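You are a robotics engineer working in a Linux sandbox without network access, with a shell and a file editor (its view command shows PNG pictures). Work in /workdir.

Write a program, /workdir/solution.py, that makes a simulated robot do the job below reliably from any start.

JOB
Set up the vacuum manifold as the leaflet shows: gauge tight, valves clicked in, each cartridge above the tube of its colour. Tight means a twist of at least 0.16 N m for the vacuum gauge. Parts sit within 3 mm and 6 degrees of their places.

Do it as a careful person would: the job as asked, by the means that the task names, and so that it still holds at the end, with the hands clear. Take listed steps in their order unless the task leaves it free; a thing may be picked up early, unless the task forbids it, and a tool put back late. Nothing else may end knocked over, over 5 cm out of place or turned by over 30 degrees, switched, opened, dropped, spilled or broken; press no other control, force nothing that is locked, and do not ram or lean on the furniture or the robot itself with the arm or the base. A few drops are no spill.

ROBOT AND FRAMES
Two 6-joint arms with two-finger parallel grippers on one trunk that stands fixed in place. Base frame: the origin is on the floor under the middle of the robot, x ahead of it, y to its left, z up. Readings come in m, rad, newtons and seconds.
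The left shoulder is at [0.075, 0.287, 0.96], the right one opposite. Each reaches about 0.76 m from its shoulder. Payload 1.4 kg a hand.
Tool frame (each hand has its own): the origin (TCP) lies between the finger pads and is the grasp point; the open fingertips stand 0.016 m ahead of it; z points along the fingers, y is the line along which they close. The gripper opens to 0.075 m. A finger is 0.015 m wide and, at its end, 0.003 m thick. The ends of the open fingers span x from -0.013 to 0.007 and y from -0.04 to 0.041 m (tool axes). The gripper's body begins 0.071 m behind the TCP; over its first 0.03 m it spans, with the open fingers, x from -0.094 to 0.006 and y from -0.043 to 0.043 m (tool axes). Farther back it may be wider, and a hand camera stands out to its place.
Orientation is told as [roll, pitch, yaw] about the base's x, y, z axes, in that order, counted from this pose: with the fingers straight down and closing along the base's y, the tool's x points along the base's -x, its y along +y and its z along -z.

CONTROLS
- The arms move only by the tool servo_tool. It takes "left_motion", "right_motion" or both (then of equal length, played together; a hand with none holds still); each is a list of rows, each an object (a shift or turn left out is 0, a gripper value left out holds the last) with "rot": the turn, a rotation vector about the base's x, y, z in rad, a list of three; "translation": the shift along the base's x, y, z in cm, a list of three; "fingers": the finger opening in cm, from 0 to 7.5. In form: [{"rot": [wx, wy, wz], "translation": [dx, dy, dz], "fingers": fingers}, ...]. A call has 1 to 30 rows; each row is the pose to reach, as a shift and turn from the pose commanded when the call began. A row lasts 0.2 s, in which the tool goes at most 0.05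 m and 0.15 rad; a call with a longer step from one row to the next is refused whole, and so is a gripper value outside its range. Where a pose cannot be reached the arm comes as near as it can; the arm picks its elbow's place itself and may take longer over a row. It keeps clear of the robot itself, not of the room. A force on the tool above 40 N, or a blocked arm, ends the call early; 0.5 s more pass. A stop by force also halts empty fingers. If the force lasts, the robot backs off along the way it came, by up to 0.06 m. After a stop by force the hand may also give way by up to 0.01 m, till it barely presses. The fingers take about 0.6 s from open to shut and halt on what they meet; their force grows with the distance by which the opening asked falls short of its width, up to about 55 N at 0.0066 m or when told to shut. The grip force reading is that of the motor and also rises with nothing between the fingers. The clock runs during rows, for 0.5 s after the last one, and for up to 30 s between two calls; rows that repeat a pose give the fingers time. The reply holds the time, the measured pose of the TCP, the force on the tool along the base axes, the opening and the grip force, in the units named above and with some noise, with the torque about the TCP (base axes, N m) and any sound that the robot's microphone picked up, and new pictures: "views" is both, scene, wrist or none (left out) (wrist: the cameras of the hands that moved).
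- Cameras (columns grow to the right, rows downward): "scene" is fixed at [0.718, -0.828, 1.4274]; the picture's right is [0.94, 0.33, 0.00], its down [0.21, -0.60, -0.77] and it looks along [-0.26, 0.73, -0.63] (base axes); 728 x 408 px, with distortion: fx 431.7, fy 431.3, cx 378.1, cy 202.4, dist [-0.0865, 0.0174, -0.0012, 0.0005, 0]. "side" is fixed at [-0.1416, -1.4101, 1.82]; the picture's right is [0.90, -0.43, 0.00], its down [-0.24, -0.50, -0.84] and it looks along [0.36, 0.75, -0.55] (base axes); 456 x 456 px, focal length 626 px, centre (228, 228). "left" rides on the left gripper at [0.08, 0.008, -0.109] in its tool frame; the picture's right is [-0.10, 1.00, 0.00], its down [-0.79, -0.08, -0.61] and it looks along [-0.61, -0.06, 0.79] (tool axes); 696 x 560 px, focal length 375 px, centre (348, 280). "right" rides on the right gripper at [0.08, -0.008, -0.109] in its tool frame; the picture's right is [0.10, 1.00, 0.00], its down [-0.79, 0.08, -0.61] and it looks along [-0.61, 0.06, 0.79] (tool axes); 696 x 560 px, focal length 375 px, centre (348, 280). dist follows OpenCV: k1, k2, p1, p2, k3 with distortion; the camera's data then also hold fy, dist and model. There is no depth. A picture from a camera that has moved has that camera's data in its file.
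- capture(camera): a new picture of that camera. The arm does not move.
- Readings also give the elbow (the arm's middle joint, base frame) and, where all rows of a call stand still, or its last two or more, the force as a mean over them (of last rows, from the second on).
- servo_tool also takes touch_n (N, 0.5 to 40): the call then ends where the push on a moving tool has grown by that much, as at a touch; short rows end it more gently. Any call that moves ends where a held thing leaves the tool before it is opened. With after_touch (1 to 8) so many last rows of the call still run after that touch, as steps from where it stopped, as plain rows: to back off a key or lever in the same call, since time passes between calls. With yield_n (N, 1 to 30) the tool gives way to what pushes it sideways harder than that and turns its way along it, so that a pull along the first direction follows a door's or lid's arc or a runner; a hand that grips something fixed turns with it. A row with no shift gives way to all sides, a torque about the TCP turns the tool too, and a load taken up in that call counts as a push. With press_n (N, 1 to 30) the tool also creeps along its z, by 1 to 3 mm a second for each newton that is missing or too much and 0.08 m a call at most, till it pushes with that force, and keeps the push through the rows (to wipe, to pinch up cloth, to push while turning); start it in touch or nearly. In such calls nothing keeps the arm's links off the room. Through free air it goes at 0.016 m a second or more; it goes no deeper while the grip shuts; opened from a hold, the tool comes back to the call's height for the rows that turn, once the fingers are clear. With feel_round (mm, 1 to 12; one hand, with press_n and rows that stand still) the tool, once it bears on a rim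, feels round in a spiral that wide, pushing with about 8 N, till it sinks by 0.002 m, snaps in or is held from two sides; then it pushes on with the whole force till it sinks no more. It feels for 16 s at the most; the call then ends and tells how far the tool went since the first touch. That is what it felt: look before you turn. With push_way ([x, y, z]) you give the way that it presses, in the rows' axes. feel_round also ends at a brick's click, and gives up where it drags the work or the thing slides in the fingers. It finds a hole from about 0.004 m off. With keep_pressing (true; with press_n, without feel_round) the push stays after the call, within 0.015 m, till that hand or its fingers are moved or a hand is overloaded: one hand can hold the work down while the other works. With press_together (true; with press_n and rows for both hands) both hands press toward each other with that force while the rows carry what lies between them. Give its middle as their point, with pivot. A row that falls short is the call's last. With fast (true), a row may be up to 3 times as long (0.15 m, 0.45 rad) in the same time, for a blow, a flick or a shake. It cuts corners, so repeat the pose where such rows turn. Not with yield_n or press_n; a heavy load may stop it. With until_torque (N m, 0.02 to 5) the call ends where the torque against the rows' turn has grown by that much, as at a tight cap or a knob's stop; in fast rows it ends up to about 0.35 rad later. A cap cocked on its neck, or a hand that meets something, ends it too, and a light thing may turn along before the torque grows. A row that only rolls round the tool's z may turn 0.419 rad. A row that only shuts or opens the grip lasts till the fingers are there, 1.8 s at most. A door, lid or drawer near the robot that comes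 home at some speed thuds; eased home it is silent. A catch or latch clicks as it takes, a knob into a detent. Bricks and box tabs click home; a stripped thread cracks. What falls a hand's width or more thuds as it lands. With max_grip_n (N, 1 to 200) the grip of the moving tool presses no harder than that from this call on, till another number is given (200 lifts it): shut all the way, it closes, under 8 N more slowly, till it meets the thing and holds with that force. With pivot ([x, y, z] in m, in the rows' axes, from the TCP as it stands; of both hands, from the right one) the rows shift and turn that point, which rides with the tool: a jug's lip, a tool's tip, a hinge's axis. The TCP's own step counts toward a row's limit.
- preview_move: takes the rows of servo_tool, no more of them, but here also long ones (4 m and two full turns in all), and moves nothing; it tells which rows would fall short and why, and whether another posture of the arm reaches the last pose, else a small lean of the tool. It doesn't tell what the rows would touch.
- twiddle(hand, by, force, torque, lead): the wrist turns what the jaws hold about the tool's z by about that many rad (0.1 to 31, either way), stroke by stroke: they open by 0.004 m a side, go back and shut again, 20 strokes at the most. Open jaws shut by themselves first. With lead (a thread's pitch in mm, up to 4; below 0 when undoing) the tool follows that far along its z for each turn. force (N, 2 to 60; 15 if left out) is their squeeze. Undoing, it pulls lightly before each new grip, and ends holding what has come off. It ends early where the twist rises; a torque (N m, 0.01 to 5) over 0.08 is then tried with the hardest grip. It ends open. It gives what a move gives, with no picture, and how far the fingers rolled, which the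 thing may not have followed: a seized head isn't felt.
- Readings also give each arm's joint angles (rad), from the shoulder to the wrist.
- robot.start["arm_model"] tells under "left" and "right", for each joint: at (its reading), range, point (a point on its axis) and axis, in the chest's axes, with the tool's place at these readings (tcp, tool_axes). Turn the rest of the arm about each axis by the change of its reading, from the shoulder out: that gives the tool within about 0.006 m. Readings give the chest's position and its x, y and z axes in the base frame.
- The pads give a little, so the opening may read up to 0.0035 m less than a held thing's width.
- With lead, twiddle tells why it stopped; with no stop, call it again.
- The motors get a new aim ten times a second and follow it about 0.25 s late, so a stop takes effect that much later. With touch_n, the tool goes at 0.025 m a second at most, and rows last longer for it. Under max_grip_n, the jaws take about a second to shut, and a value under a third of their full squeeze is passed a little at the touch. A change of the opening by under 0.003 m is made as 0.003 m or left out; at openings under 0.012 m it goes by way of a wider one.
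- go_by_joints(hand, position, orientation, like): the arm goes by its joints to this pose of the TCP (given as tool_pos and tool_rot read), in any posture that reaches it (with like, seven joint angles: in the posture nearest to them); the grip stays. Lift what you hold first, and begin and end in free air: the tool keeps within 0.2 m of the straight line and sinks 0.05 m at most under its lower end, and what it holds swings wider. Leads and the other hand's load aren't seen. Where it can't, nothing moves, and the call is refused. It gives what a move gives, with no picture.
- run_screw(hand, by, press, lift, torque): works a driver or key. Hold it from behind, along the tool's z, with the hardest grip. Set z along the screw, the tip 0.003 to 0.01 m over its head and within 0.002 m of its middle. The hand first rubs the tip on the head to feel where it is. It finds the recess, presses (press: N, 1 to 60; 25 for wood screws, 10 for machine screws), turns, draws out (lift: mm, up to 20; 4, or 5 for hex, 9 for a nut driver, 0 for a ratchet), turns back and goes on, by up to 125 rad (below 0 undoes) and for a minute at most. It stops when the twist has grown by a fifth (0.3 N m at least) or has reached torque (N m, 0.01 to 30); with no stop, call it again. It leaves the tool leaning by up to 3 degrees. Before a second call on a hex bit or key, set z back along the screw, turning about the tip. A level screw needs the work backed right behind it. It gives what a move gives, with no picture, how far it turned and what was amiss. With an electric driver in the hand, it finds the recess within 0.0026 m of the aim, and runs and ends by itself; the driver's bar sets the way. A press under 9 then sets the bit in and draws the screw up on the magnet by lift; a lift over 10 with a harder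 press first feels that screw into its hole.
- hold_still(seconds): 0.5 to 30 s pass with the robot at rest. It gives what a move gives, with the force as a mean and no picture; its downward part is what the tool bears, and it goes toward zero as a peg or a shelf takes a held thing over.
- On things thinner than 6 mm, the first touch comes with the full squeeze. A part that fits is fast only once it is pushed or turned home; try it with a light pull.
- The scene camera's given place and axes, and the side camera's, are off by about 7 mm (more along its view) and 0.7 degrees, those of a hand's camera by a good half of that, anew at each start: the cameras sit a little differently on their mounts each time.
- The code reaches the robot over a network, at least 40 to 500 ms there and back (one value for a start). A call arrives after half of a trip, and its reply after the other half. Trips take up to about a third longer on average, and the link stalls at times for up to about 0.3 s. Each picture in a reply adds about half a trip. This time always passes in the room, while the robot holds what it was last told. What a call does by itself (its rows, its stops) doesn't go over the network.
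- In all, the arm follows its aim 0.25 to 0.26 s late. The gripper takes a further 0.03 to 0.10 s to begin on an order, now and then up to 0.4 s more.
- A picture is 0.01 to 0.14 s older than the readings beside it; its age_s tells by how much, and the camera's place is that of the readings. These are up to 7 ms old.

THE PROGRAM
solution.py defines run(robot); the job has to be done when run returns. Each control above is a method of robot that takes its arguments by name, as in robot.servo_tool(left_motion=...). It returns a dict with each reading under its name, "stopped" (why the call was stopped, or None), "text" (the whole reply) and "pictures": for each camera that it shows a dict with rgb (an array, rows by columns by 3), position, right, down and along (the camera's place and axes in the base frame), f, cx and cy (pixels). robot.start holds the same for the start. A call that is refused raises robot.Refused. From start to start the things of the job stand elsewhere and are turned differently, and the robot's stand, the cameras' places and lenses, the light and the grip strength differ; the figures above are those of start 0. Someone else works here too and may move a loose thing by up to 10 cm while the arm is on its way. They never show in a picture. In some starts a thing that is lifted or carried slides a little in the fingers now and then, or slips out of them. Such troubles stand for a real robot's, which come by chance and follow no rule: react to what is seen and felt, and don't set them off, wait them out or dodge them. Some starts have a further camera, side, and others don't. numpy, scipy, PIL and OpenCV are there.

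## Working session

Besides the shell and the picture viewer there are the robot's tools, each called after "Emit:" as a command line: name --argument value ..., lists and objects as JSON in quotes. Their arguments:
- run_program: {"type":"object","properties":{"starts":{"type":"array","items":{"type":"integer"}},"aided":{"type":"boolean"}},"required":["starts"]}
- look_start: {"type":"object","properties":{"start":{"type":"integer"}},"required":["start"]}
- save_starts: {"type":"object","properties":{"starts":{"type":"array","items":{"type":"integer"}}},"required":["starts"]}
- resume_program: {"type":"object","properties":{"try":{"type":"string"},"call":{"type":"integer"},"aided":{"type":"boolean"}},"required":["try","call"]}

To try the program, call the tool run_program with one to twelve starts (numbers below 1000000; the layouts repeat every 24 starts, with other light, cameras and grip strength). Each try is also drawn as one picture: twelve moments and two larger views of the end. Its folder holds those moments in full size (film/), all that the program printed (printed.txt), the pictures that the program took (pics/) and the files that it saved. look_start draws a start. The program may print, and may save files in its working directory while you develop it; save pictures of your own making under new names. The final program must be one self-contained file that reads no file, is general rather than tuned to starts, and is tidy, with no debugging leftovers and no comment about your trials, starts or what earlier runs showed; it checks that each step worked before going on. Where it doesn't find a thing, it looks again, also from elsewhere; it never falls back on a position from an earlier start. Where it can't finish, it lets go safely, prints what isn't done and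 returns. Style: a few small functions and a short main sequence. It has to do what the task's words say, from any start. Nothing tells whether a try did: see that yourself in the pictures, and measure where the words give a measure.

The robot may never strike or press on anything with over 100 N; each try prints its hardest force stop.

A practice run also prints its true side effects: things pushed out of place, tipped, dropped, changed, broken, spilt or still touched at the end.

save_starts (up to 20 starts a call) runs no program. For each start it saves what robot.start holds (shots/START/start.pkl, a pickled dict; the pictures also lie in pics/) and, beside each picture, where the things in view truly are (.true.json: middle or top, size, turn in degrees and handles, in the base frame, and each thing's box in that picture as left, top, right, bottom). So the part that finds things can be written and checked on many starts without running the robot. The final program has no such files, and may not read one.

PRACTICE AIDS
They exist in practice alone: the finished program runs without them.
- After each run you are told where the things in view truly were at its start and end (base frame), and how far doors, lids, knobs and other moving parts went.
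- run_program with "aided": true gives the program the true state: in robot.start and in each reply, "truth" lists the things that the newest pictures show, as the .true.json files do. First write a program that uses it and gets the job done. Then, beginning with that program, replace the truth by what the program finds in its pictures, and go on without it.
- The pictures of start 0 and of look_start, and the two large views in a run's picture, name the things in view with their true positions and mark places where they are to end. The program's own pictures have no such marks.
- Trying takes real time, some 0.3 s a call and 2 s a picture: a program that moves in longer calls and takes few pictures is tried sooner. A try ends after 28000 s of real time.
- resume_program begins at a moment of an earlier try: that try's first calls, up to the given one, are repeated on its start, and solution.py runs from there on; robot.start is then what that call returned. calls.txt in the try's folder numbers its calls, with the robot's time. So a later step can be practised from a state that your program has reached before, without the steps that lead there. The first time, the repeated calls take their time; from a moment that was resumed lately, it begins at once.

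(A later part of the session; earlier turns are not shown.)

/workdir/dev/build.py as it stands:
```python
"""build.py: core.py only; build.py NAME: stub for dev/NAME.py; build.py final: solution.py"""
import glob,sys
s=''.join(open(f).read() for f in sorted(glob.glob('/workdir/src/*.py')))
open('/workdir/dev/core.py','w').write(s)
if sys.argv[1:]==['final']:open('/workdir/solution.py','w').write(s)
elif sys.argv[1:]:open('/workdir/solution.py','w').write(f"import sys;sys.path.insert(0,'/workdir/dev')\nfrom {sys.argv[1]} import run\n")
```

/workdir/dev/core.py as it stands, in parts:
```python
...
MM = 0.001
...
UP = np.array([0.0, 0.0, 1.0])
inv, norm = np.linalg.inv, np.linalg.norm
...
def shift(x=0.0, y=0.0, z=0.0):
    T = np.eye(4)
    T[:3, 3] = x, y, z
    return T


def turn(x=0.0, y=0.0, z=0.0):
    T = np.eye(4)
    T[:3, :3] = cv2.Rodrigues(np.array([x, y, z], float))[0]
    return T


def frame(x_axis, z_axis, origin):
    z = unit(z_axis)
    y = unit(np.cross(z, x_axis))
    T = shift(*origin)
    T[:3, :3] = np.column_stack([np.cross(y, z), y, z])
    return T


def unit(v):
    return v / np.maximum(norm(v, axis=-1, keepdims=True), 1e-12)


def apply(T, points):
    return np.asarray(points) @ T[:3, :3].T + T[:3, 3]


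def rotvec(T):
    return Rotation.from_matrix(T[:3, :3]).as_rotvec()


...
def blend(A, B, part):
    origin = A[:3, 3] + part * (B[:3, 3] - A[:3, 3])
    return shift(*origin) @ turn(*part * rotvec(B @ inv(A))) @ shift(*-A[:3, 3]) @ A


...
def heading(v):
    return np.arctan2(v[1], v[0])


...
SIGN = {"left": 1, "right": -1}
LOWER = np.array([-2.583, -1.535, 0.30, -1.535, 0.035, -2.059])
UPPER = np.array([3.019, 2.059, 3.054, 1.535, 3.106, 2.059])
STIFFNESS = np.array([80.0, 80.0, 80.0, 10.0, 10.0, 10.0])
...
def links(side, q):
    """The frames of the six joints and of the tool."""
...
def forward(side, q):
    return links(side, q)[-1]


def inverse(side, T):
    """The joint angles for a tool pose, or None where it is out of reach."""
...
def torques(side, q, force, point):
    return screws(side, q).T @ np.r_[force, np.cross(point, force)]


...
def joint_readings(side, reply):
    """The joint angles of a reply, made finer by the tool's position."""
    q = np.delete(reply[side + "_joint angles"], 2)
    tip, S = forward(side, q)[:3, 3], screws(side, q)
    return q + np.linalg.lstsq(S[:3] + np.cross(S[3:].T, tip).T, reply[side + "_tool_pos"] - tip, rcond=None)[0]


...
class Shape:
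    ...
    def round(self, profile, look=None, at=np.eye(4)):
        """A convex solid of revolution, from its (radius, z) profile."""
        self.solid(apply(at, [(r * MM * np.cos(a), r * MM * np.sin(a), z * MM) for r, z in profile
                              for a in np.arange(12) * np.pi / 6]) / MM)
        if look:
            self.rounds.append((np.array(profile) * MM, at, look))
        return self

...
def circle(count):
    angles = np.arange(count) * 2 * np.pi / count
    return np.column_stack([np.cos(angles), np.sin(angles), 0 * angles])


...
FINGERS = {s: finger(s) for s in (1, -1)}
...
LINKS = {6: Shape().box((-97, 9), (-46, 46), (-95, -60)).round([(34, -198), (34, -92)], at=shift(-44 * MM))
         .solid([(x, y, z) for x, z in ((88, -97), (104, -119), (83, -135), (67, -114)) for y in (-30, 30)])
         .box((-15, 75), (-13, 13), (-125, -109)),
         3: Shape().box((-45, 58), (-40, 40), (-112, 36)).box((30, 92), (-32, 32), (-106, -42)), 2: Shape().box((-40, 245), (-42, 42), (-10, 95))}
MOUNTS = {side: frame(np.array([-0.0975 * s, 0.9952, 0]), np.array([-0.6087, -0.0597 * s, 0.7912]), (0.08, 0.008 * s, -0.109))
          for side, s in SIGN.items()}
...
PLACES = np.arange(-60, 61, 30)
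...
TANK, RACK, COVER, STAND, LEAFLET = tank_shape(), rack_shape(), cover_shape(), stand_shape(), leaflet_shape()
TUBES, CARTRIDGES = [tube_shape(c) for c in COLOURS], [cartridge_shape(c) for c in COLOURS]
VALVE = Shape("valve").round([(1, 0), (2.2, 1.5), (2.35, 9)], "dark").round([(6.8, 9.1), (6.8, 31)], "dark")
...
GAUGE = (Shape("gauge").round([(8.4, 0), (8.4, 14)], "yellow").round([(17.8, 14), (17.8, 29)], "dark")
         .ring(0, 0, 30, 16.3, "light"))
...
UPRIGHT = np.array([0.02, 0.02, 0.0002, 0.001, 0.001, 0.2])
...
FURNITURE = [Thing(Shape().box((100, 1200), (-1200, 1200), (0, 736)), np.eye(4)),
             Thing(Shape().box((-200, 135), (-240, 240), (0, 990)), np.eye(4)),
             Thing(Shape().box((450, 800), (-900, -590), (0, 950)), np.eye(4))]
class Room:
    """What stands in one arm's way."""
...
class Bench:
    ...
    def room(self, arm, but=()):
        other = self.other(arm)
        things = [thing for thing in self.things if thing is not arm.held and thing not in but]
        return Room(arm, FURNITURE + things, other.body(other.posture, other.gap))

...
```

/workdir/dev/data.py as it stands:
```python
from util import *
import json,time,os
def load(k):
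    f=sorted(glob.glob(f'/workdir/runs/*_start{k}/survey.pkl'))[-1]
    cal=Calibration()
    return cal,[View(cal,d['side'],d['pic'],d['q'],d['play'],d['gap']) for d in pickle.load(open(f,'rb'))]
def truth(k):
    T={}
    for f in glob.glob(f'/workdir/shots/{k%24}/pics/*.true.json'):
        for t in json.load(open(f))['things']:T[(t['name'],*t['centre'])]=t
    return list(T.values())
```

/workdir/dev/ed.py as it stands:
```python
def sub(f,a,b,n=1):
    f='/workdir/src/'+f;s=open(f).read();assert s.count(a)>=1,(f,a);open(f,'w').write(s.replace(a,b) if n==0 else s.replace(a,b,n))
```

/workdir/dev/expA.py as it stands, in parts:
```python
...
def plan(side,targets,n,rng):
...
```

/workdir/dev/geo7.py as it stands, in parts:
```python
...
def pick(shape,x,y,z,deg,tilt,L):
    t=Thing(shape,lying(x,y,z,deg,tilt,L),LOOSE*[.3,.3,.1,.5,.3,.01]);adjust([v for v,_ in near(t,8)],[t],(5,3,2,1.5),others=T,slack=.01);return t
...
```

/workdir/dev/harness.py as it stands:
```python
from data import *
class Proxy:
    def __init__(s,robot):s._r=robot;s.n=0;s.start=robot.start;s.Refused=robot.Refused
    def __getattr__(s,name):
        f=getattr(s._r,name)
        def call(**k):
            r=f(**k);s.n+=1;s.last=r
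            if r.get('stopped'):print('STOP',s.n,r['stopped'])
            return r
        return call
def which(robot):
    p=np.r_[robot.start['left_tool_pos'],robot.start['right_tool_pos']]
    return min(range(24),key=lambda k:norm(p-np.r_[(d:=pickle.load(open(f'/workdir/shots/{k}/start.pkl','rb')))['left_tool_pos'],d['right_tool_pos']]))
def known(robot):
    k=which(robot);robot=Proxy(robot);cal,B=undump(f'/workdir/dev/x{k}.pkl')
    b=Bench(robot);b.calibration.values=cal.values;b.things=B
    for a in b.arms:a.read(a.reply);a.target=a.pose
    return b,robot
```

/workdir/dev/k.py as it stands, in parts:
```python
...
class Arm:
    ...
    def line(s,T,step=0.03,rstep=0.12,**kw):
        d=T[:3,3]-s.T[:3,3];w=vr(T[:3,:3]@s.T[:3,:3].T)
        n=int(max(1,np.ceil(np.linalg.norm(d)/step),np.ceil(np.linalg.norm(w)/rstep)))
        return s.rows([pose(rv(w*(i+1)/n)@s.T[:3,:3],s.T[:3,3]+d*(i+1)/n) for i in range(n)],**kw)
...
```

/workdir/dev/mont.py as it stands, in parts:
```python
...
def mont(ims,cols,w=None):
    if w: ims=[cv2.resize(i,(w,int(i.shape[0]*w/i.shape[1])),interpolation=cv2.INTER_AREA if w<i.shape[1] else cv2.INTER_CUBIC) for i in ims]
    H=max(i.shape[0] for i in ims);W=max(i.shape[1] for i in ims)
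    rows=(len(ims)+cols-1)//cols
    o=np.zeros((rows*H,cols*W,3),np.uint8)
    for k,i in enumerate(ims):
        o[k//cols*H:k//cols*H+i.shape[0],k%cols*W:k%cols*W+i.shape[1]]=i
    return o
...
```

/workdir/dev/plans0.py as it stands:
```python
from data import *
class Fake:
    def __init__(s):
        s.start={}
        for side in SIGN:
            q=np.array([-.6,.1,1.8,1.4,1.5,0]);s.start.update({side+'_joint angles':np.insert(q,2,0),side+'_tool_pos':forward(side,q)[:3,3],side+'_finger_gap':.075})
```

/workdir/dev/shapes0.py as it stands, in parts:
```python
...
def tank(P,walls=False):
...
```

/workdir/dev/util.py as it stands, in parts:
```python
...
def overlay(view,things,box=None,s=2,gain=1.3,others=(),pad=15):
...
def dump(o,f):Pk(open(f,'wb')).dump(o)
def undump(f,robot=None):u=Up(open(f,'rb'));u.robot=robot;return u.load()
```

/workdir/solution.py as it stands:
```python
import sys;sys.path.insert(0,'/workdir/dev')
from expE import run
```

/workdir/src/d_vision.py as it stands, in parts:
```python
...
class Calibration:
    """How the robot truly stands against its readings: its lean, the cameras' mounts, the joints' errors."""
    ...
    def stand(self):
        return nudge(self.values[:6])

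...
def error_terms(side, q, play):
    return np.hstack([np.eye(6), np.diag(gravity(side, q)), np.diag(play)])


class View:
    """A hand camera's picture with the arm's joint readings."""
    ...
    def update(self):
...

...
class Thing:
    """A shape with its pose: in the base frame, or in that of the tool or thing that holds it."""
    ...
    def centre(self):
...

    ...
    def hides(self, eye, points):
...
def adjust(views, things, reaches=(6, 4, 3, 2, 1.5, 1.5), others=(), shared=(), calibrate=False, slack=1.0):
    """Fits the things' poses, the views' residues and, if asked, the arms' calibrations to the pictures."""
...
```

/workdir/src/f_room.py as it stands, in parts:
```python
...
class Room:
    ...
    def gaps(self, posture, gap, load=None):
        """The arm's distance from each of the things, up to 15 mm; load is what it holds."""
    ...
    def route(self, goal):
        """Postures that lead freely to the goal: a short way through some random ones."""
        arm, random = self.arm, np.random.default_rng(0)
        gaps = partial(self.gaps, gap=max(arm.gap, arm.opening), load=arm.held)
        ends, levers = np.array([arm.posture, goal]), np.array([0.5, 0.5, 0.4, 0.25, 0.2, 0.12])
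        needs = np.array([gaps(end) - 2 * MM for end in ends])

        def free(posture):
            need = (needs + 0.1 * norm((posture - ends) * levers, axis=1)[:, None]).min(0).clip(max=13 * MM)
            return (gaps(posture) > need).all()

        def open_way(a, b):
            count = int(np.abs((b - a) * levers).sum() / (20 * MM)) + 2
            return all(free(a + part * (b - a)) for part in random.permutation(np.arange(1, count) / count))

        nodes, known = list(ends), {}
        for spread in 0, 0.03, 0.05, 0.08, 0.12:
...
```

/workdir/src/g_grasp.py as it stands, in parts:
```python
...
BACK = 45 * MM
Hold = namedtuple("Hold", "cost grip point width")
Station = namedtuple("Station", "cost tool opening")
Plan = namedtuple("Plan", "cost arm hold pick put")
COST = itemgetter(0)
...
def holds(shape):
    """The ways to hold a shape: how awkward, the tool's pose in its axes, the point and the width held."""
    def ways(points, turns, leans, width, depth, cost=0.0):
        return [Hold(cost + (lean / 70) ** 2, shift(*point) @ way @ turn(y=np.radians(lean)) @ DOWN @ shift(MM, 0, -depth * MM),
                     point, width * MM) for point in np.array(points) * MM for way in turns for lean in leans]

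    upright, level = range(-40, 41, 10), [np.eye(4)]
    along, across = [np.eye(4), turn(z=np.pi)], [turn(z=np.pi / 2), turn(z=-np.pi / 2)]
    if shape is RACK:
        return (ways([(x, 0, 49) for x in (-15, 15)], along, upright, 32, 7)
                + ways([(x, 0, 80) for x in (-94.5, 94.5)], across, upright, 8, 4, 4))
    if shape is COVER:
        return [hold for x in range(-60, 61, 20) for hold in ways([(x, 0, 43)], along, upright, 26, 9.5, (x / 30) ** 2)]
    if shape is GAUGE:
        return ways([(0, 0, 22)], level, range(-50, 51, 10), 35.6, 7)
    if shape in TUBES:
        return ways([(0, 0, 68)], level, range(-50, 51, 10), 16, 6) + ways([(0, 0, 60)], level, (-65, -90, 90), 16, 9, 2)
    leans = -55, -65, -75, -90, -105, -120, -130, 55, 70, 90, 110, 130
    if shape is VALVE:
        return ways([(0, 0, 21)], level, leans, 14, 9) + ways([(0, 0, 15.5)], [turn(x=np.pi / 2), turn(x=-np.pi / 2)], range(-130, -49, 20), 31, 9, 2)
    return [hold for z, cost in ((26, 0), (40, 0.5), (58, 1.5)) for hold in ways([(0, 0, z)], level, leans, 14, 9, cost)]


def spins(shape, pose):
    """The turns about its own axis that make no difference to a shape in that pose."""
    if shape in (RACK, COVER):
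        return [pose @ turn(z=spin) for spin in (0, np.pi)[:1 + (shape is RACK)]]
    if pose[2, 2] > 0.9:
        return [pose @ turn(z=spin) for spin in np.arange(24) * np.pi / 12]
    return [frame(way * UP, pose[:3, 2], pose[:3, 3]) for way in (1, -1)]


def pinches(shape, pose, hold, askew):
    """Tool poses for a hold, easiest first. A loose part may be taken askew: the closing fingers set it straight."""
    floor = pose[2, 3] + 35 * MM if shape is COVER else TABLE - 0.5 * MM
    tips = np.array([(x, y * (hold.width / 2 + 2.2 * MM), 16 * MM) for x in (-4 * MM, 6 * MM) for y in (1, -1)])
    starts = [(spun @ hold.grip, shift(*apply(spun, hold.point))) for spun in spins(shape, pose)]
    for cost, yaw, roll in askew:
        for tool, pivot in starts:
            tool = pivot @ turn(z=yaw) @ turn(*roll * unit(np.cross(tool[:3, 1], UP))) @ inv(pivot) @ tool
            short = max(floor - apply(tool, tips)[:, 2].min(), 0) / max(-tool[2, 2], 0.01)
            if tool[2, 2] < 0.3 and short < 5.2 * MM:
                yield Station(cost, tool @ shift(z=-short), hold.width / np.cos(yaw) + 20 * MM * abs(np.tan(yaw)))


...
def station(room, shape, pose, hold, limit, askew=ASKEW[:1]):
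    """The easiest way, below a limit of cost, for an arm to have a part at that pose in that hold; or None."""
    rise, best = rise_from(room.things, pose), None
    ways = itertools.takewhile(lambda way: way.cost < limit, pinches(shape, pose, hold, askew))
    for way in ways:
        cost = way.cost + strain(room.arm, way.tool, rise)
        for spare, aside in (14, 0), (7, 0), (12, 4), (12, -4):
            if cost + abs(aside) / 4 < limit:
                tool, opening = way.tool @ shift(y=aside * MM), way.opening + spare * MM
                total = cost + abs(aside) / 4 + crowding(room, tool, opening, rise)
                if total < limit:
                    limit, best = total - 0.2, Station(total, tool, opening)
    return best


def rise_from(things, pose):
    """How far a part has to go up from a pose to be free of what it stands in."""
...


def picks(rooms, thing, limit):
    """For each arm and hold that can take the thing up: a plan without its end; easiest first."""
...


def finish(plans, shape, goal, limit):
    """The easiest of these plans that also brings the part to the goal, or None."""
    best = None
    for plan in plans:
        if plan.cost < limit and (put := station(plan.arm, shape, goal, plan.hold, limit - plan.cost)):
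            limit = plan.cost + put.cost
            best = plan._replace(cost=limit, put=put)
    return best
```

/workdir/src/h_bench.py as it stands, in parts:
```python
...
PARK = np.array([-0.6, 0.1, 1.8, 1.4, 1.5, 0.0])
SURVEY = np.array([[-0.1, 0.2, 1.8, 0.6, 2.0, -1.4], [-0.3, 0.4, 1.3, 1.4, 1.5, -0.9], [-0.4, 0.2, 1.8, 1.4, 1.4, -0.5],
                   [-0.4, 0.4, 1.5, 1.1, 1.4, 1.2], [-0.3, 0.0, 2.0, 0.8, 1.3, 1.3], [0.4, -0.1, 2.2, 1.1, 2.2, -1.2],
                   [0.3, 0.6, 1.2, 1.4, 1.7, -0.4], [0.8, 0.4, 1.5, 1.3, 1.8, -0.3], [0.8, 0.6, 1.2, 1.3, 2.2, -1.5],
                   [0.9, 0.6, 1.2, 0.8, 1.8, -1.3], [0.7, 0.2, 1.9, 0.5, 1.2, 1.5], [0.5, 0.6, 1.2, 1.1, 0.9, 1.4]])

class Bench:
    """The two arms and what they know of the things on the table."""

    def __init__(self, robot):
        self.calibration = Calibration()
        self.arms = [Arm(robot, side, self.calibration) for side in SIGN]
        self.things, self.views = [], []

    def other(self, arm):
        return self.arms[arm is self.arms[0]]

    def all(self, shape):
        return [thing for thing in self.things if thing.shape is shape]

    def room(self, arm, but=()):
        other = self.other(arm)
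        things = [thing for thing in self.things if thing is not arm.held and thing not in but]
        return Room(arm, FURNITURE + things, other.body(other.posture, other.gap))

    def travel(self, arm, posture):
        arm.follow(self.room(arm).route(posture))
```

View /workdir/v/a.png

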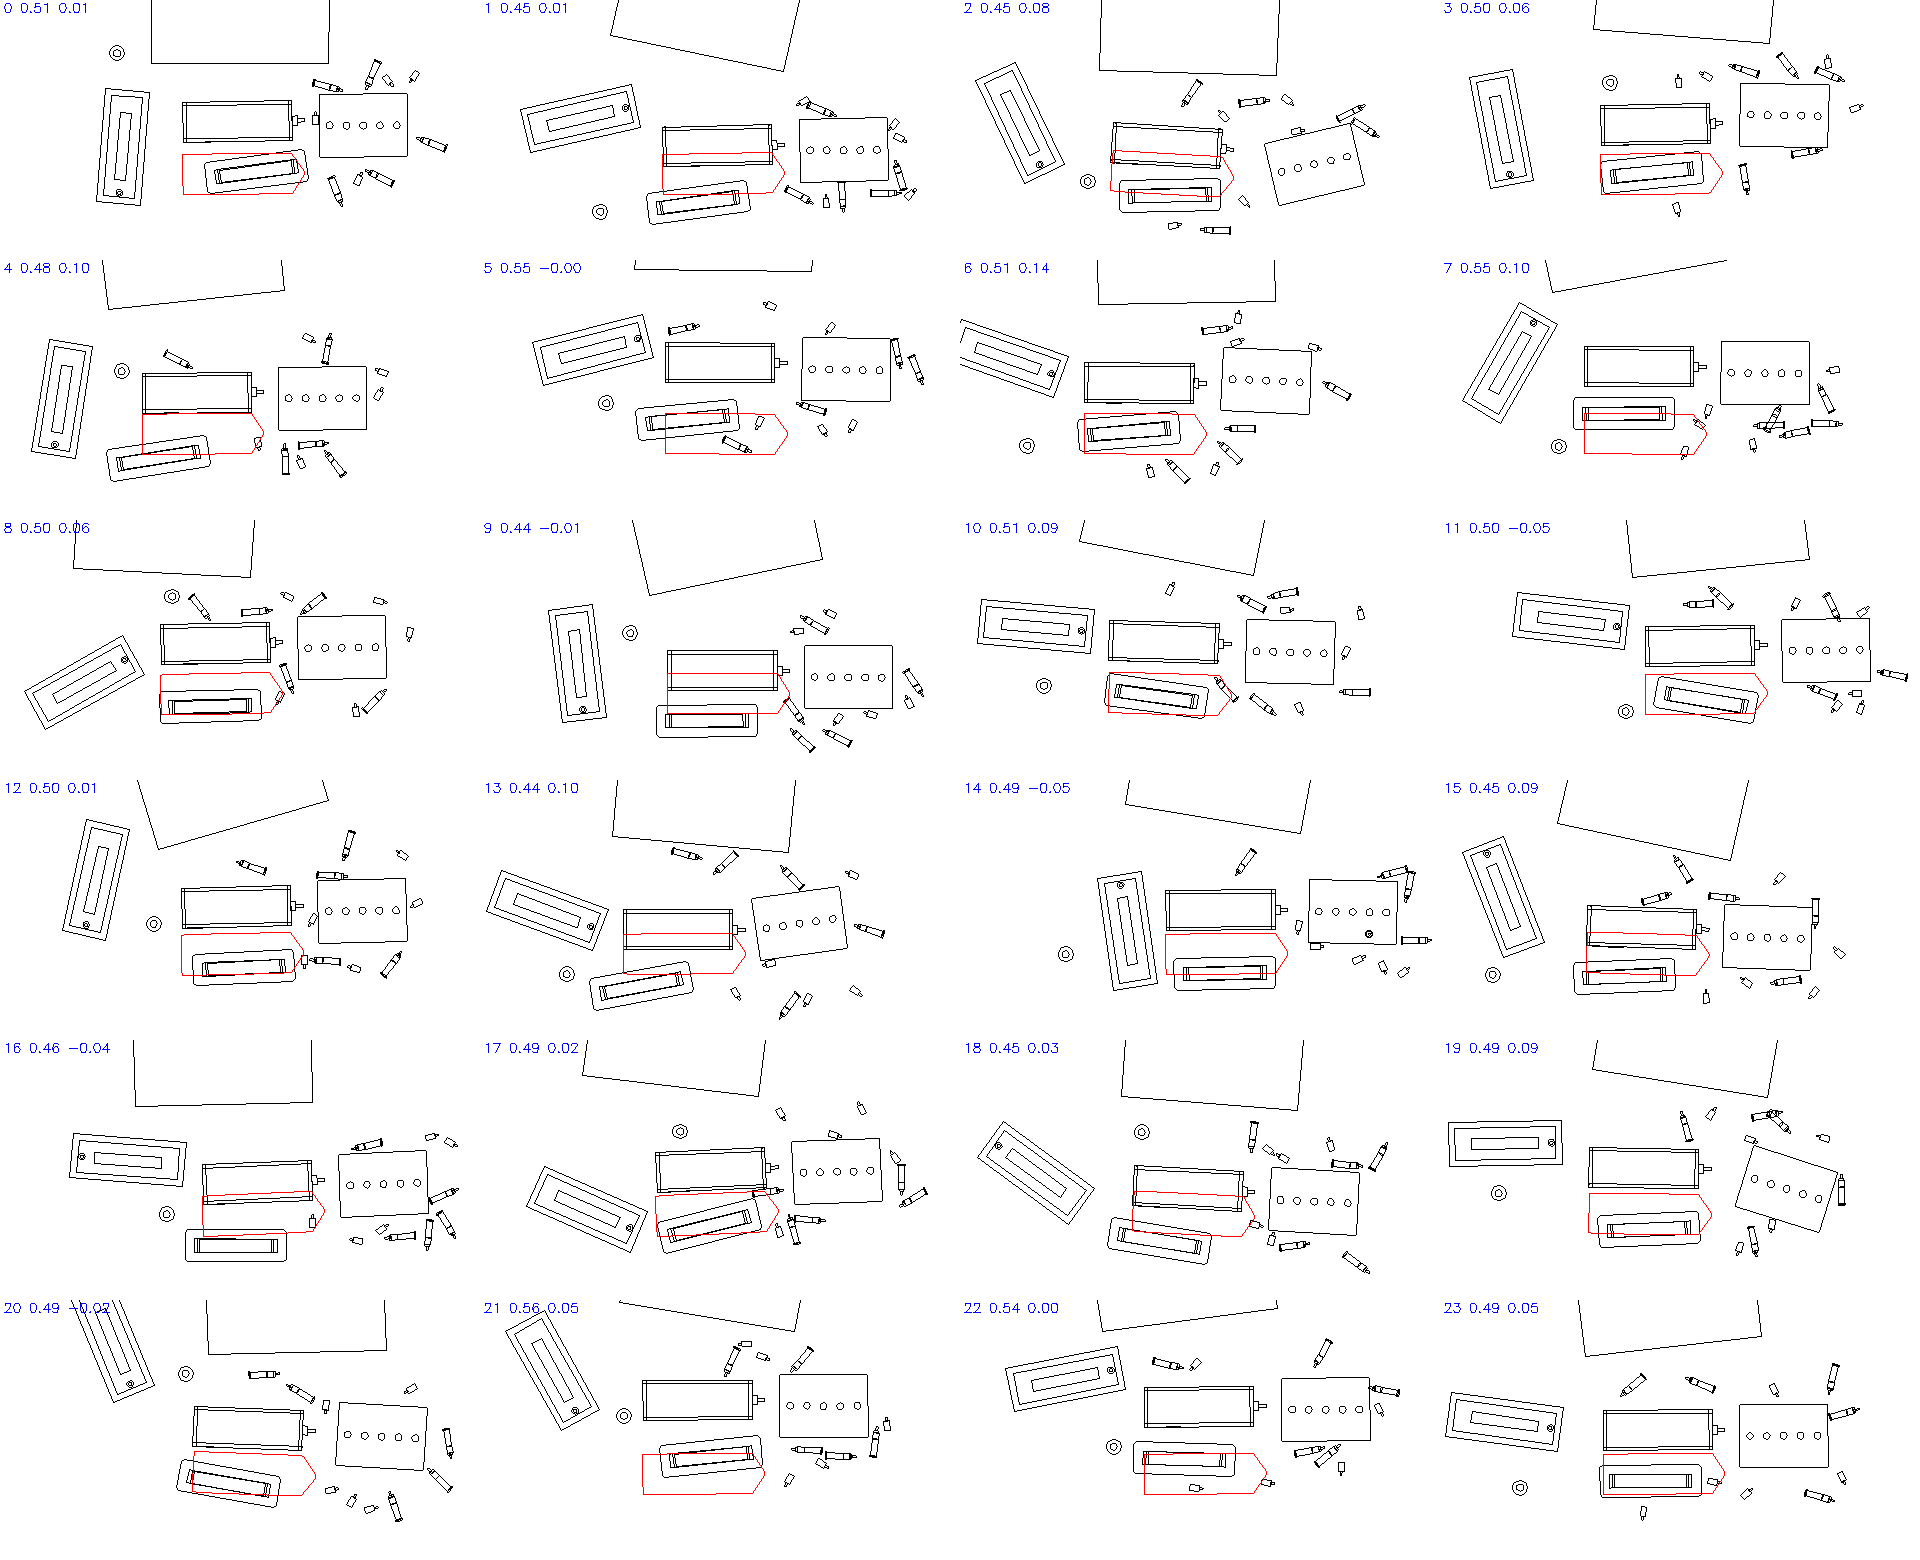

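```bash
cd /workdir; cat > src/e_arms.py <<'E'


# ---------------------------------------------------------------- arms

OPEN = 0.075
DITHER = np.array([0.5, 1, -1, 1, 1, 1])


class Trouble(Exception):
    """A step didn't go as it should."""


class Arm:
    """One arm. Its aim and its readings q are motor angles; a posture is the joints' true angles."""

    def __init__(self, robot, side, calibration):
        self.robot, self.side, self.calibration = robot, side, calibration
        self.aim, self.opening, self.held = joint_readings(side, robot.start), OPEN, None
        self.residue, self.droop, self.bias, self.heard = np.zeros(6), np.zeros(6), np.zeros(6), ""
        self.read(robot.start)

    def read(self, reply):
        self.reply, self.q, self.gap = reply, joint_readings(self.side, reply), reply[self.side + "_finger_gap"]
        self.play = np.clip((self.aim - self.q) / 0.002, -1, 1)
        self.terms = error_terms(self.side, self.q, self.play)

    @property
    def error(self):
        return self.calibration.error(self.side, self.terms) + self.residue

    @property
    def posture(self):
        return self.q + self.error

    @property
    def pose(self):
        return self.tool(self.posture)

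    def tool(self, posture):
        return self.calibration.stand() @ forward(self.side, posture)

    def solve(self, pose):
        """The posture for a tool pose, or None where it is out of reach."""
        posture = inverse(self.side, inv(self.calibration.stand()) @ pose)
        return posture if posture is not None and self.leeway(posture).min() > 0 else None

    def reach(self, pose):
        if (posture := self.solve(pose)) is None:
            raise Trouble(f"the {self.side} arm can't reach that far")
        return posture

    def leeway(self, posture):
        """How far each motor is from its stops."""
        q = posture - self.error
        return np.minimum(q - LOWER, UPPER - q) - 0.02

    def motors(self, posture):
        return posture - self.calibration.error(self.side, error_terms(self.side, posture, np.zeros(6))) - self.residue

    def body(self, posture, gap):
        frames = self.calibration.stand() @ np.array(links(self.side, posture))
        things = [Thing(FINGERS[s], frames[6] @ shift(y=s * gap / 2)) for s in (1, -1)]
        return things + [Thing(shape, frames[link]) for link, shape in LINKS.items()]

    def play_rows(self, aims, look=False, **options):
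        """Runs the motors through a list of aims, a row each."""
        for first in range(0, len(aims), 30):
            start, part = forward(self.side, self.aim), np.clip(aims[first:first + 30], LOWER, UPPER)
            rows = [{"translation": (100 * (T - start)[:3, 3]).tolist(), "rot": rotvec(T @ inv(start)).tolist(),
                     "fingers": 100 * self.opening} for T in (forward(self.side, aim) for aim in part)]
            views = "wrist" if look and first + 30 >= len(aims) else "none"
            reply = self.robot.servo_tool(views=views, **{self.side + "_motion": rows}, **options)
            self.aim = joint_readings(self.side, reply) if reply["stopped"] else part[-1]
            self.heard += reply["text"]
            self.read(reply)
            if reply["stopped"]:
                self.droop = self.bias = np.zeros(6)
                raise Trouble(f"the {self.side} arm was stopped: {reply['stopped']}")

    def follow(self, postures):
        """Swings through postures that have free room between them."""
        self.bias = self.droop
        self.play_rows(paced(self.side, [self.aim] + [self.motors(posture) + self.droop for posture in postures]))

    def glide(self, pose, calm=True, push=None, step=8 * MM):
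        """Moves the tool along a straight line. A fading shiver at the end frees the joints from their friction.

        With push, a force and its point in the tool's axes, the motors are aimed as far beyond as it takes to push so.
        """
        start, aims, bias = self.tool(self.aim - self.bias + self.error), [self.aim], self.droop
        count = int(max(norm((pose - start)[:3, 3]), 0.15 * norm(rotvec(pose @ inv(start)))) / step) + 1
        for k in range(count):
            posture = self.reach(tool := blend(start, pose, (k + 1) / count))
            if push:
                bias = self.droop + torques(self.side, posture, push[0], apply(tool, push[1])) / STIFFNESS
            aims.append(self.motors(posture) + bias)
        aims, self.bias = spaced(self.side, aims, 15 * MM), bias
        if calm:
            swings = np.r_[np.full(len(aims), 0.01), np.linspace(0.016, 0.005, 8), 0]
            aims = [aims[min(k, len(aims) - 1)] + DITHER * swing * (-1) ** k for k, swing in enumerate(swings)]
        self.play_rows(aims)

    def settle(self, pose, within=0.6 * MM):
        """Brings the tool to a pose in free air, and learns how the arm droops there."""
        for gain in 1, 0.8, 0.6, 0.6:
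            self.glide(pose)
            self.droop = self.droop + gain * (self.reach(pose) - self.posture)
            if norm((self.pose - pose)[:3, 3]) < within:
                return

    def grip(self, opening, force=200):
        self.opening = min(opening, OPEN)
        self.play_rows([self.aim] * 4, max_grip_n=force)

    def look(self):
        self.play_rows([self.aim], look=True)
        view = View(self.calibration, self.side, self.reply["pictures"][self.side], self.q, self.play, self.gap)
        view.residue = self.residue
        view.update()
        return view


def row_counts(side, path, step):
    """How many rows it takes to get to each of the aims of a path."""
    poses = [forward(side, q) for q in path]
    return np.cumsum([0] + [max(norm((B - A)[:3, 3]), 0.27 * norm(rotvec(B @ inv(A))), 1e-9) / step for A, B in zip(poses, poses[1:])])


def spaced(side, path, step):
    """The aims after the first, with more between those that lie too far apart."""
    counts = np.ceil(np.diff(row_counts(side, path, step))).astype(int)
    return [q for a, b, count in zip(path, path[1:], counts) for q in np.linspace(a, b, count + 1)[1:]]


def paced(side, corners):
    """Aims along the corners, a row apart, with a gentle start and end."""
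    path = np.vstack([corners[0]] + [np.linspace(a, b, 13)[1:] for a, b in zip(corners, corners[1:])])
    rows = row_counts(side, path, 35 * MM)
    pace = np.minimum(1, 0.35 * np.minimum(count := np.arange(1, np.ceil(rows[-1]) + 3), count[::-1]))
    return np.column_stack([np.interp(np.cumsum(pace) / pace.sum() * rows[-1], rows, joint) for joint in path.T])
E
python3 - <<'E'
import sys;sys.path.insert(0,'/workdir/dev')
from ed import sub
sub('g_grasp.py','Station = namedtuple("Station", "cost tool opening")\nPlan = namedtuple("Plan", "cost arm hold pick put")','Station = namedtuple("Station", "cost tool opening part")\nPlan = namedtuple("Plan", "cost room hold pick put")')
sub('g_grasp.py','finish(plans, shape, goal, limit)','finish(plans, shape, goal, limit)')
sub('g_grasp.py','station(plan.arm,','station(plan.room,')
sub('g_grasp.py','''    starts = [(spun @ hold.grip, shift(*apply(spun, hold.point))) for spun in spins(shape, pose)]
    for cost, yaw, roll in askew:
        for tool, pivot in starts:
''','''    starts = [(spun, spun @ hold.grip, shift(*apply(spun, hold.point))) for spun in spins(shape, pose)]
    for cost, yaw, roll in askew:
        for spun, tool, pivot in starts:
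''')
sub('g_grasp.py','20 * MM * abs(np.tan(yaw)))','20 * MM * abs(np.tan(yaw)), spun)')
sub('g_grasp.py','Station(total, tool, opening)','Station(total, tool, opening, way.part)')
sub('g_grasp.py','''    if shape is RACK:
        return (ways([(x, 0, 49) for x in (-15, 15)], along, upright, 32, 7)
                + ways([(x, 0, 80) for x in (-94.5, 94.5)], across, upright, 8, 4, 4))
''','''    if shape is TANK:
        return ways([(0, -43.5, 88)], along, upright, 8, 2)
    if shape is RACK:
        return ways([(x, 0, 80) for x in (-94.5, 94.5)], across, upright, 8, 4)
''')
sub('g_grasp.py','''    if shape in (RACK, COVER):''','''    if shape in (TANK, RACK, COVER):''')
E
python3 dev/build.py; cd dev; cat > plans.py <<'E'
from plans0 import *
for k in map(int,sys.argv[1:]):
    cal,B=undump(f'x{k}.pkl');arms=[Arm(Fake(),s,cal) for s in SIGN];tank0=B[2].pose;t0=time.time();tank=shift(x=.385-tank0[0,3])@tank0
    get=lambda s:[t for t in B if t.shape is s]
    cov=tank@shift(z=.083)
    jobs=[(get(RACK)[0],tank0@shift(z=.011)),(B[2],tank)]+[(get(s)[0],tank@shift(x*MM,0,.016)) for s,x in zip(TUBES,PLACES)]+[(get(COVER)[0],cov),(get(GAUGE)[0],cov@shift(.11,0,.042))]
    jobs+=[(t,cov@shift(x*MM,0,.042)) for t,x in zip(get(VALVE),PLACES)]+[(get(s)[0],cov@shift(x*MM,0,.063)) for s,x in zip(CARTRIDGES,PLACES)]
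    out=[]
    for t,goal in jobs:
        rooms=[Room(a,FURNITURE+B,o.body(o.posture,OPEN)) for a,o in zip(arms,arms[::-1])]
        P=picks(rooms,t,5);p=finish(P,t.shape,goal,8)
        if not p:P=picks(rooms,t,25);p=finish(P,t.shape,goal,25)
        if p:out.append('%s%d'%(p.room.arm.side[0],p.cost))
        else:out.append('-%d-'%P[0].cost if P else 'PICK(%.2f,%.2f,%d)'%(*t.centre[:2],np.degrees(heading(-t.pose[:3,2]))))
        t.local=goal
        if t.shape is TANK:get(RACK)[0].local=tank@shift(z=.011)
    print(k,*out[:2],'|',*out[2:7],'|',*out[7:9],'|',*out[9:-5],'|',*out[-5:],'%ds'%(time.time()-t0),flush=True)
E
export OMP_NUM_THREADS=1; timeout 570 python3 plans.py $(seq 0 2 23) > h0.txt & timeout 570 python3 plans.py $(seq 1 2 23) > h1.txt; wait; cat h0.txt h1.txt | sort -n
```

```text
0 r0 l0 | r0 r0 r0 r0 r0 | -0- l0 | r4 r16 -3- -5- | r3 -3- r1 r8 r1 26s
1 l0 l0 | r0 r0 r0 r0 r0 | l2 r0 | r6 r4 r3 r6 r8 | r1 r1 r3 r10 r3 40s
2 l0 r0 | r0 r0 r0 r0 r0 | l14 l0 | l1 r1 -3- r7 r8 | r13 r2 r2 r1 r1 37s
3 l0 l0 | r0 r0 r0 r0 r0 | -1- l0 | -3- r3 r7 r2 r4 | -3- r3 r7 r5 r1 32s
4 l0 l0 | r0 r0 r0 r0 r0 | l3 l0 | r11 -3- r2 PICK(0.36,-0.04,-171) r3 | l3 l1 r3 r3 r1 29s
5 r0 r0 | r0 r0 r0 r0 r0 | l2 l0 | r2 r10 r3 PICK(0.41,-0.09,155) -3- | PICK(0.36,-0.04,-114) r3 -3- l5 r4 68s
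6 l0 l0 | r1 l0 r0 r0 r0 | l3 l0 | r2 PICK(0.60,-0.09,-68) r10 l4 r3 | l6 r1 l1 l1 r1 27s
7 l0 l0 | r0 r0 r0 r0 r0 | l1 l0 | r3 PICK(0.41,-0.04,53) r2 r8 PICK(0.34,-0.01,163) | r1 r4 r3 r1 r2 44s
8 l0 l0 | r0 r0 r0 r0 r0 | l1 l0 | r4 r6 r5 r4 -2- | l5 r5 r5 r2 l6 41s
9 l0 l0 | r0 r0 r0 r0 r0 | -0- l0 | r7 r5 r2 r2 r2 | r3 r1 r17 r1 r1 48s
10 l0 l0 | r0 r0 r0 r0 r0 | l2 l0 | l1 r2 r5 r2 r5 | r2 r2 r3 l6 r1 36s
11 r0 r0 | r0 r0 r0 r0 r0 | l3 l0 | r8 r2 r3 r5 -2- | r1 r16 r3 r3 r1 23s
12 r0 l0 | r0 r0 r0 r0 r0 | l13 l0 | r3 -11- r2 r8 -8- | -12- r3 -3- r1 r2 41s
13 l0 l0 | r0 r0 r0 r0 r0 | l2 l0 | -3- r1 r2 r2 -5- | l4 r1 r7 r1 r2 35s
14 r0 r0 | r0 r0 r0 r0 r0 | l1 l0 | r1 r2 r12 r6 r12 | r2 -5- r12 r1 r18 31s
15 l0 l0 | r0 r0 r0 r0 r0 | l1 l0 | r1 r2 r6 r5 r2 | l1 r10 r2 r1 r4 19s
16 r0 l0 | r0 r0 r0 r0 r0 | l2 l0 | r2 r3 r2 r2 PICK(0.37,-0.17,0) | r1 r4 r4 r1 r1 24s
17 r0 l0 | r0 r0 r0 r0 r0 | l2 l0 | r5 r2 PICK(0.57,-0.27,-103) -3- l8 | -3- r3 l4 r3 r2 54s
18 l0 r0 | r0 r0 r0 r0 r0 | l1 l0 | PICK(0.36,-0.13,-102) r2 r7 l2 r2 | -3- r1 l1 r3 r1 31s
19 l0 l0 | r0 r0 r0 r0 r0 | l3 l0 | r5 r2 r2 r5 -3- | r4 r1 r4 r3 r4 16s
20 l0 r0 | r0 r0 r0 r0 r0 | -2- l0 | r8 l2 r2 r8 -2- | r3 r1 l8 r2 r1 24s
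21 l0 l0 | r0 r0 r0 r0 r0 | -1- l0 | r3 -4- r2 r5 r14 | r1 -4- -4- r2 r1 21s
22 l0 l0 | r0 r0 r0 r0 r0 | l3 l0 | r2 PICK(0.35,0.01,-97) -5- -11- -2- | r4 r2 -3- l7 r6 42s
23 l0 l0 | r0 r0 r0 r0 r0 | l2 l0 | r3 -3- PICK(0.37,-0.08,-98) l2 -2- | r2 -2- r1 -3- r2 38s
```

```bash
cd /workdir; python3 - <<'E'
import sys;sys.path.insert(0,'/workdir/dev')
from ed import sub
sub('g_grasp.py','''        return ways([(0, 0, 21)], level, leans, 14, 9) + ways([(0, 0, 15.5)], [turn(x=np.pi / 2), turn(x=-np.pi / 2)], range(-130, -49, 20), 31, 9, 2)
''','''        endwise = [turn(x=np.pi / 2), turn(x=-np.pi / 2)]
        return ways([(0, 0, 21)], level, leans, 14, 9) + ways([(0, y, 15.5) for y in (-5, 5)], endwise, range(-120, -59, 15), 31, 9, 6)
''')
s=open('/workdir/src/h_bench.py').read()
s=s[:s.index('class Bench')]+'''class Bench:
    """The two arms and what they know of the things on the table."""

    def __init__(self, robot):
        self.calibration = Calibration()
        self.arms = [Arm(robot, side, self.calibration) for side in SIGN]
        self.things = []

    def other(self, arm):
        return self.arms[arm is self.arms[0]]

    def loose(self, shape):
        return [thing for thing in self.things if thing.shape is shape and not isinstance(thing.holder, Thing)]

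    def room(self, arm, *postures):
        """The room for an arm, with the other one where it is or in the given postures."""
        other = self.other(arm)
        body = [piece for posture in postures or [other.posture] for piece in other.body(posture, other.gap)]
        return Room(arm, FURNITURE + [thing for thing in self.things if thing is not arm.held], body)

    def travel(self, arm, posture):
        """Swings an arm to a posture; the other one makes way if it has to."""
        other = self.other(arm)
        try:
            way = self.room(arm).route(posture)
        except Trouble:
            other.follow(self.room(other).route(PARK))
            way = self.room(arm).route(posture)
        arm.follow(way)

    def look(self, arm):
        view, other = arm.look(), self.other(arm)
        view.blockers = other.body(other.posture, other.gap)
        return view

    def survey(self):
        views = []
        for arm in self.arms:
            self.travel(self.other(arm), PARK)
            for posture in SURVEY if arm.side == "right" else SURVEY[::-1]:
                if self.room(arm).gaps(posture, OPEN).min() > 10 * MM:
                    self.travel(arm, posture)
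                    views.append(self.look(arm))
        return views

    def refit(self, arm, views, things, reaches=(12, 8, 5, 3, 2, 1.5)):
        """Fits things, and what the arm holds, to views of which the first is that arm's own."""
        held = [arm.held] if arm.held else []
        for thing in held:
            thing.holder = views[0]
        adjust(views, things + held, reaches, self.things, slack=3)
        for thing in held:
            thing.holder = arm
        arm.residue = views[0].residue

    def observe(self, arm, points, postures=(), across=None):
        """Takes an arm to where its camera sees the points well, clear of the other arm's coming postures."""
        room, mount, target = self.room(arm, *postures), self.calibration.mount(arm.side), points.mean(0)
        blockers = self.other(arm).body(self.other(arm).posture, self.other(arm).gap) + self.things
        ways = []
        for posture in [arm.posture, *filter(np.any, (arm.solve(camera @ inv(mount)) for camera in cameras_on(target)))]:
            camera = arm.tool(posture) @ mount
            seen, ray = apply(inv(camera), target), unit(target - camera[:3, 3])
            if abs(seen[0]) < 0.6 * seen[2] and 0.2 * seen[2] < -seen[1] < 0.55 * seen[2] and arm.leeway(posture).min() > 0.05:
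                cost = 8 * norm(seen) + 2 * (ray[2] + 0.5) ** 2 + 0.3 * norm(posture - arm.posture) ** 0.5
                ways.append((cost + (0 if across is None else 2 * (unit(ray[:2]) @ unit(across[:2])) ** 2), posture, camera))
        best = np.inf, None
        for cost, posture, camera in itertools.takewhile(lambda way: way[0] < best[0], sorted(ways, key=COST)):
            if room.gaps(posture, arm.gap).min() > 10 * MM:
                cost += 5 * np.any([thing.hides(camera[:3, 3], points) for thing in blockers], axis=0).mean()
                best = min(best, (cost, posture), key=COST)
        if best[1] is None:
            raise Trouble(f"the {arm.side} arm finds no place to look from")
        if norm(best[1] - arm.posture) > 0.01:
            self.travel(arm, best[1])


def cameras_on(target):
    """Camera poses all round a point, which have it in the clear part of their picture."""
    random = np.random.default_rng(1)
    for bearing, dip, roll, distance in random.uniform((0, 0.15, 0, 0.17), (2 * np.pi, 1.3, 2 * np.pi, 0.36), (4000, 4)):
        ray = np.array([np.cos(bearing) * np.cos(dip), np.sin(bearing) * np.cos(dip), -np.sin(dip)])
        yield frame(UP, ray, target - distance * ray) @ turn(z=roll) @ turn(x=-0.36)
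'''
open('/workdir/src/h_bench.py','w').write(s)
sub('f_room.py','''        needs = np.array([gaps(end) - 2 * MM for end in ends])
''','''        needs = np.array([gaps(end) - 2 * MM for end in ends])
        if (needs[1][self.spare > 0] < 0).any():
            raise Trouble(f"the other arm is in the way of the {arm.side} one")
''')
E
cat > src/i_handling.py <<'E'


# ---------------------------------------------------------------- handling

IN_HAND = np.array([0.004, 0.0005, 0.004, 0.02, 0.15, 0.02])


def plan_for(bench, part, goal):
    """The easiest plan that brings a part to the goal, or None; and all the ways to take it up."""
    rooms = [bench.room(arm, PARK) for arm in bench.arms]
    for pick_limit, limit in (5, 8), (25, 25):
        ways = picks(rooms, part, pick_limit)
        if plan := finish(ways, part.shape, goal, limit):
            break
    return plan, ways


def grasp(bench, part, plan):
    """Looks at the part from close by, then closes the hand on it."""
    arm, before = plan.room.arm, part.pose
    arm.opening = min(plan.pick.opening, OPEN)
    bench.travel(arm, arm.reach(plan.pick.tool @ shift(z=-BACK)))
    arm.settle(plan.pick.tool @ shift(z=-BACK), 5 * MM)
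    part.doubt = UPRIGHT
    bench.refit(arm, [bench.look(arm)], [part])
    tool = part.pose @ inv(before) @ plan.pick.tool
    log("spot", part.shape.name, part.match, part.seen, (tool - plan.pick.tool)[:3, 3] / MM, np.degrees(rotvec(part.pose @ inv(before))))
    arm.glide(tool @ shift(z=-BACK / 2), calm=False)
    arm.settle(tool, 1.2 * MM)
    arm.grip(0)
    log("grip", arm.gap / MM, (arm.pose - tool)[:3, 3] / MM)
    if abs(arm.gap - plan.hold.width) > 4 * MM:
        arm.grip(plan.pick.opening)
        arm.glide(tool @ shift(z=-BACK), calm=False)
        raise Trouble(f"the grip on the {part.shape.name} failed")
    return arm


def take(bench, part, plan):
    arm, rise = grasp(bench, part, plan), rise_from(bench.things, part.pose)
    short = apply(inv(plan.pick.tool) @ plan.pick.part, plan.hold.point) - apply(inv(plan.hold.grip), plan.hold.point)
    part.local, part.holder, part.doubt, arm.held = shift(z=short[2]) @ inv(plan.hold.grip), arm, IN_HAND, part
    arm.glide(shift(z=rise) @ arm.pose, calm=False)
    before = part.local
    bench.refit(arm, [bench.look(arm)], [])
    log("in hand", arm.gap / MM, part.match, part.seen, (part.local - before)[:3, 3] / MM, np.degrees(rotvec(part.local @ inv(before))))
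    return arm


def line_up(bench, arm, base, seat, depth):
    """Brings the held part just over its seat, by the cameras of both hands; gives the seat as the part is turned."""
    part, other = arm.held, bench.other(arm)
    hold = Hold(0, inv(part.local), apply(inv(part.local), np.zeros(3)), arm.gap)
    put = station(bench.room(arm, PARK), part.shape, base.pose @ seat, hold, np.inf)
    if not put:
        raise Trouble(f"the {part.shape.name} lies badly in the hand")
    seat = inv(base.pose) @ put.part

    def tool(height):
        return shift(z=height) @ base.pose @ seat @ inv(part.local)

    rise = rise_from(bench.things, put.part)
    bench.travel(arm, arm.reach(tool(rise)))
    mouth = apply(shift(z=depth) @ put.part, 12 * MM * circle(8) + 3 * MM * UP)
    coming = [arm.reach(pose) for pose in (tool(rise), tool(0), tool(0) @ shift(z=-BACK))]
    bench.observe(other, mouth, coming, mouth[0] - (arm.pose @ MOUNTS[arm.side])[:3, 3])
    for height in depth + 12 * MM, *[depth + 3 * MM] * 4:
        arm.settle(tool(height))
        base.doubt = UPRIGHT
        bench.refit(arm, views := [bench.look(arm), bench.look(other)], [base])
        miss = inv(shift(z=height) @ base.pose @ seat) @ part.pose
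        log("line up", height, part.match, base.match, miss[:3, 3] / MM, np.degrees(rotvec(miss)), arm.residue * 1e3, views=views, things=[part, base])
        if height < depth + 5 * MM and norm(miss[:2, 3]) < 0.7 * MM:
            return seat, put
    raise Trouble(f"the {part.shape.name} doesn't line up")


def lower(bench, arm, base, seat):
    part = arm.held
    tool = base.pose @ seat @ inv(part.local)
    arm.glide(shift(z=-MM) @ tool, step=4 * MM)
    log("lowered", (part.pose - base.pose @ seat)[:3, 3] / MM)
    return tool


def release(bench, arm, opening):
    part, tool = arm.held, arm.pose
    arm.glide(tool, calm=False)
    arm.grip(opening)
    part.local, part.holder, arm.held = part.pose, None, None
    arm.glide(tool @ shift(z=-BACK), calm=False)
E
cat >> dev/harness.py <<'E'
T0=time.time();CUR={}
def log(*a,views=None,things=None):
    r=CUR['robot'];f=lambda x:np.round(x,2) if isinstance(x,np.ndarray) else round(float(x),3) if isinstance(x,(float,np.floating)) else x
    line=' '.join(str(f(x)) for x in ('[%d %ds %ds]'%(r.n,getattr(r,'last',{}).get('t',0),time.time()-T0),*a))
    open('log.txt','a').write(line+'\n')
    if views:
        ims=[overlay(v,things,s=620,others=CUR['bench'].things,pad=25) for v in views];cv2.imwrite('o%04d.jpg'%r.n,mont(ims,2))
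core.log=log
def keep(name):
    b,r=CUR['bench'],CUR['robot'];dump((b,r.n),'ck%04d.pkl'%r.n);log('CHECKPOINT',name)
def begin(robot):
    """fresh start with stored stock, or a resumed one"""
    t=robot.start['t']
    if t==0:b,robot=known(robot)
    else:
        robot=Proxy(robot);q=robot.start['right_tool_pos']
        for f in sorted(glob.glob('/workdir/runs/*/ck*.pkl'),reverse=True):
            try:b,n=undump(f,robot)
            except Exception:continue
            if min(abs(a.reply['t']-t) for a in b.arms)<1e-6 and all(norm(np.subtract(a.reply[a.side+'_tool_pos'],robot.start[a.side+'_tool_pos']))<.004 for a in b.arms):break
        else:raise Exception('no checkpoint')
        robot.n=n;print('from',f)
    CUR.update(bench=b,robot=robot);cv2.setNumThreads(1)
    return b
E
cat > dev/expE.py <<'E'
from harness import *
def run(robot):
    b=begin(robot);L,R=b.arms
    tank,rack=b.loose(TANK)[0],b.loose(RACK)[0];seat=shift(z=.011)
    plan,_=plan_for(b,rack,tank.pose@seat);log('plan',plan.cost,plan.room.arm.side,plan.hold.point)
    arm=take(b,rack,plan);keep('held')
    s,put=line_up(b,arm,tank,seat,.098);keep('lined')
    lower(b,arm,tank,s);release(b,arm,put.opening);keep('done')
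E
python3 dev/build.py expE
```

```text
(no output)
```

Emit:
run_program --starts '[10]' --aided true

```text
start 10: the program crashed; ended at 0 s after 0 calls; force stops 0; side effects: none; picture: runs/018_start10/film.png
truly, at the start (base frame, m): collection rack middle [0.381, 0.114, 0.786], turned -96.0 degrees; manifold cover middle [0.537, 0.405, 0.765], turned -93.0 degrees; collection tube middle [0.495, -0.24, 0.783], turned -90.0 degrees; sorbent cartridge middle [0.61, -0.104, 0.748], turned -25.0 degrees; collection tube middle [0.495, -0.12, 0.783], turned -90.0 degrees; sorbent cartridge middle [0.366, -0.142, 0.748], turned -41.0 degrees; collection tube middle [0.495, -0.28, 0.783], turned -90.0 degrees; sorbent cartridge middle [0.632, -0.178, 0.748], turned 13.0 degrees; collection tube middle [0.495, -0.16, 0.783], turned -90.0 degrees; sorbent cartridge middle [0.404, -0.049, 0.748], turned -45.0 degrees; collection tube middle [0.495, -0.2, 0.783], turned -90.0 degrees; sorbent cartridge middle [0.404, -0.356, 0.748], turned 0.0 degrees; vacuum gauge middle [0.397, 0.381, 0.755], turned -71.0 degrees; flow valve middle [0.496, -0.331, 0.747], turned 158.0 degrees; flow valve middle [0.637, 0.086, 0.747], turned -24.0 degrees; flow valve middle [0.593, -0.364, 0.747], turned 9.0 degrees
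truly, at the end (base frame, m): collection rack middle [0.381, 0.114, 0.786], turned -96.0 degrees; manifold cover middle [0.537, 0.405, 0.765], turned -93.0 degrees; collection tube middle [0.495, -0.24, 0.783], turned -90.0 degrees; sorbent cartridge middle [0.61, -0.104, 0.748], turned -25.0 degrees; collection tube middle [0.495, -0.12, 0.783], turned -90.0 degrees; sorbent cartridge middle [0.366, -0.142, 0.748], turned -41.0 degrees; collection tube middle [0.495, -0.28, 0.783], turned -90.0 degrees; sorbent cartridge middle [0.632, -0.178, 0.748], turned 13.0 degrees; collection tube middle [0.495, -0.16, 0.783], turned -90.0 degrees; sorbent cartridge middle [0.404, -0.049, 0.748], turned -45.0 degrees; collection tube middle [0.495, -0.2, 0.783], turned -90.0 degrees; sorbent cartridge middle [0.404, -0.356, 0.748], turned 0.0 degrees; vacuum gauge middle [0.397, 0.381, 0.755], turned -71.0 degrees; flow valve middle [0.496, -0.331, 0.747], turned 158.0 degrees; flow valve middle [0.637, 0.086, 0.747], turned -24.0 degrees; flow valve middle [0.593, -0.364, 0.747], turned 9.0 degrees
Traceback (most recent call last):
  File "/workdir/dev/expE.py", line 5, in run
    plan,_=plan_for(b,rack,tank.pose@seat);log('plan',plan.cost,plan.room.arm.side,plan.hold.point)
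                                           ~~~^^^^^^^^^^^^^^^^^^^^^^^^^^^^^^^^^^^^^^^^^^^^^^^^^^^^^
  File "/workdir/dev/harness.py", line 22, in log
    line=' '.join(str(f(x)) for x in ('[%d %ds %ds]'%(r.n,getattr(r,'last',{}).get('t',0),time.time()-T0),*a))
                                                          ^^^^^^^^^^^^^^^^^^^^^^^^
AttributeError: 'function' object has no attribute 'get'
```

```bash
cd /workdir; sed -i 's/s._r=robot;s.n=0;/s._r=robot;s.last=robot.start;s.n=0;/' dev/harness.py
```

```text
(no output)
```

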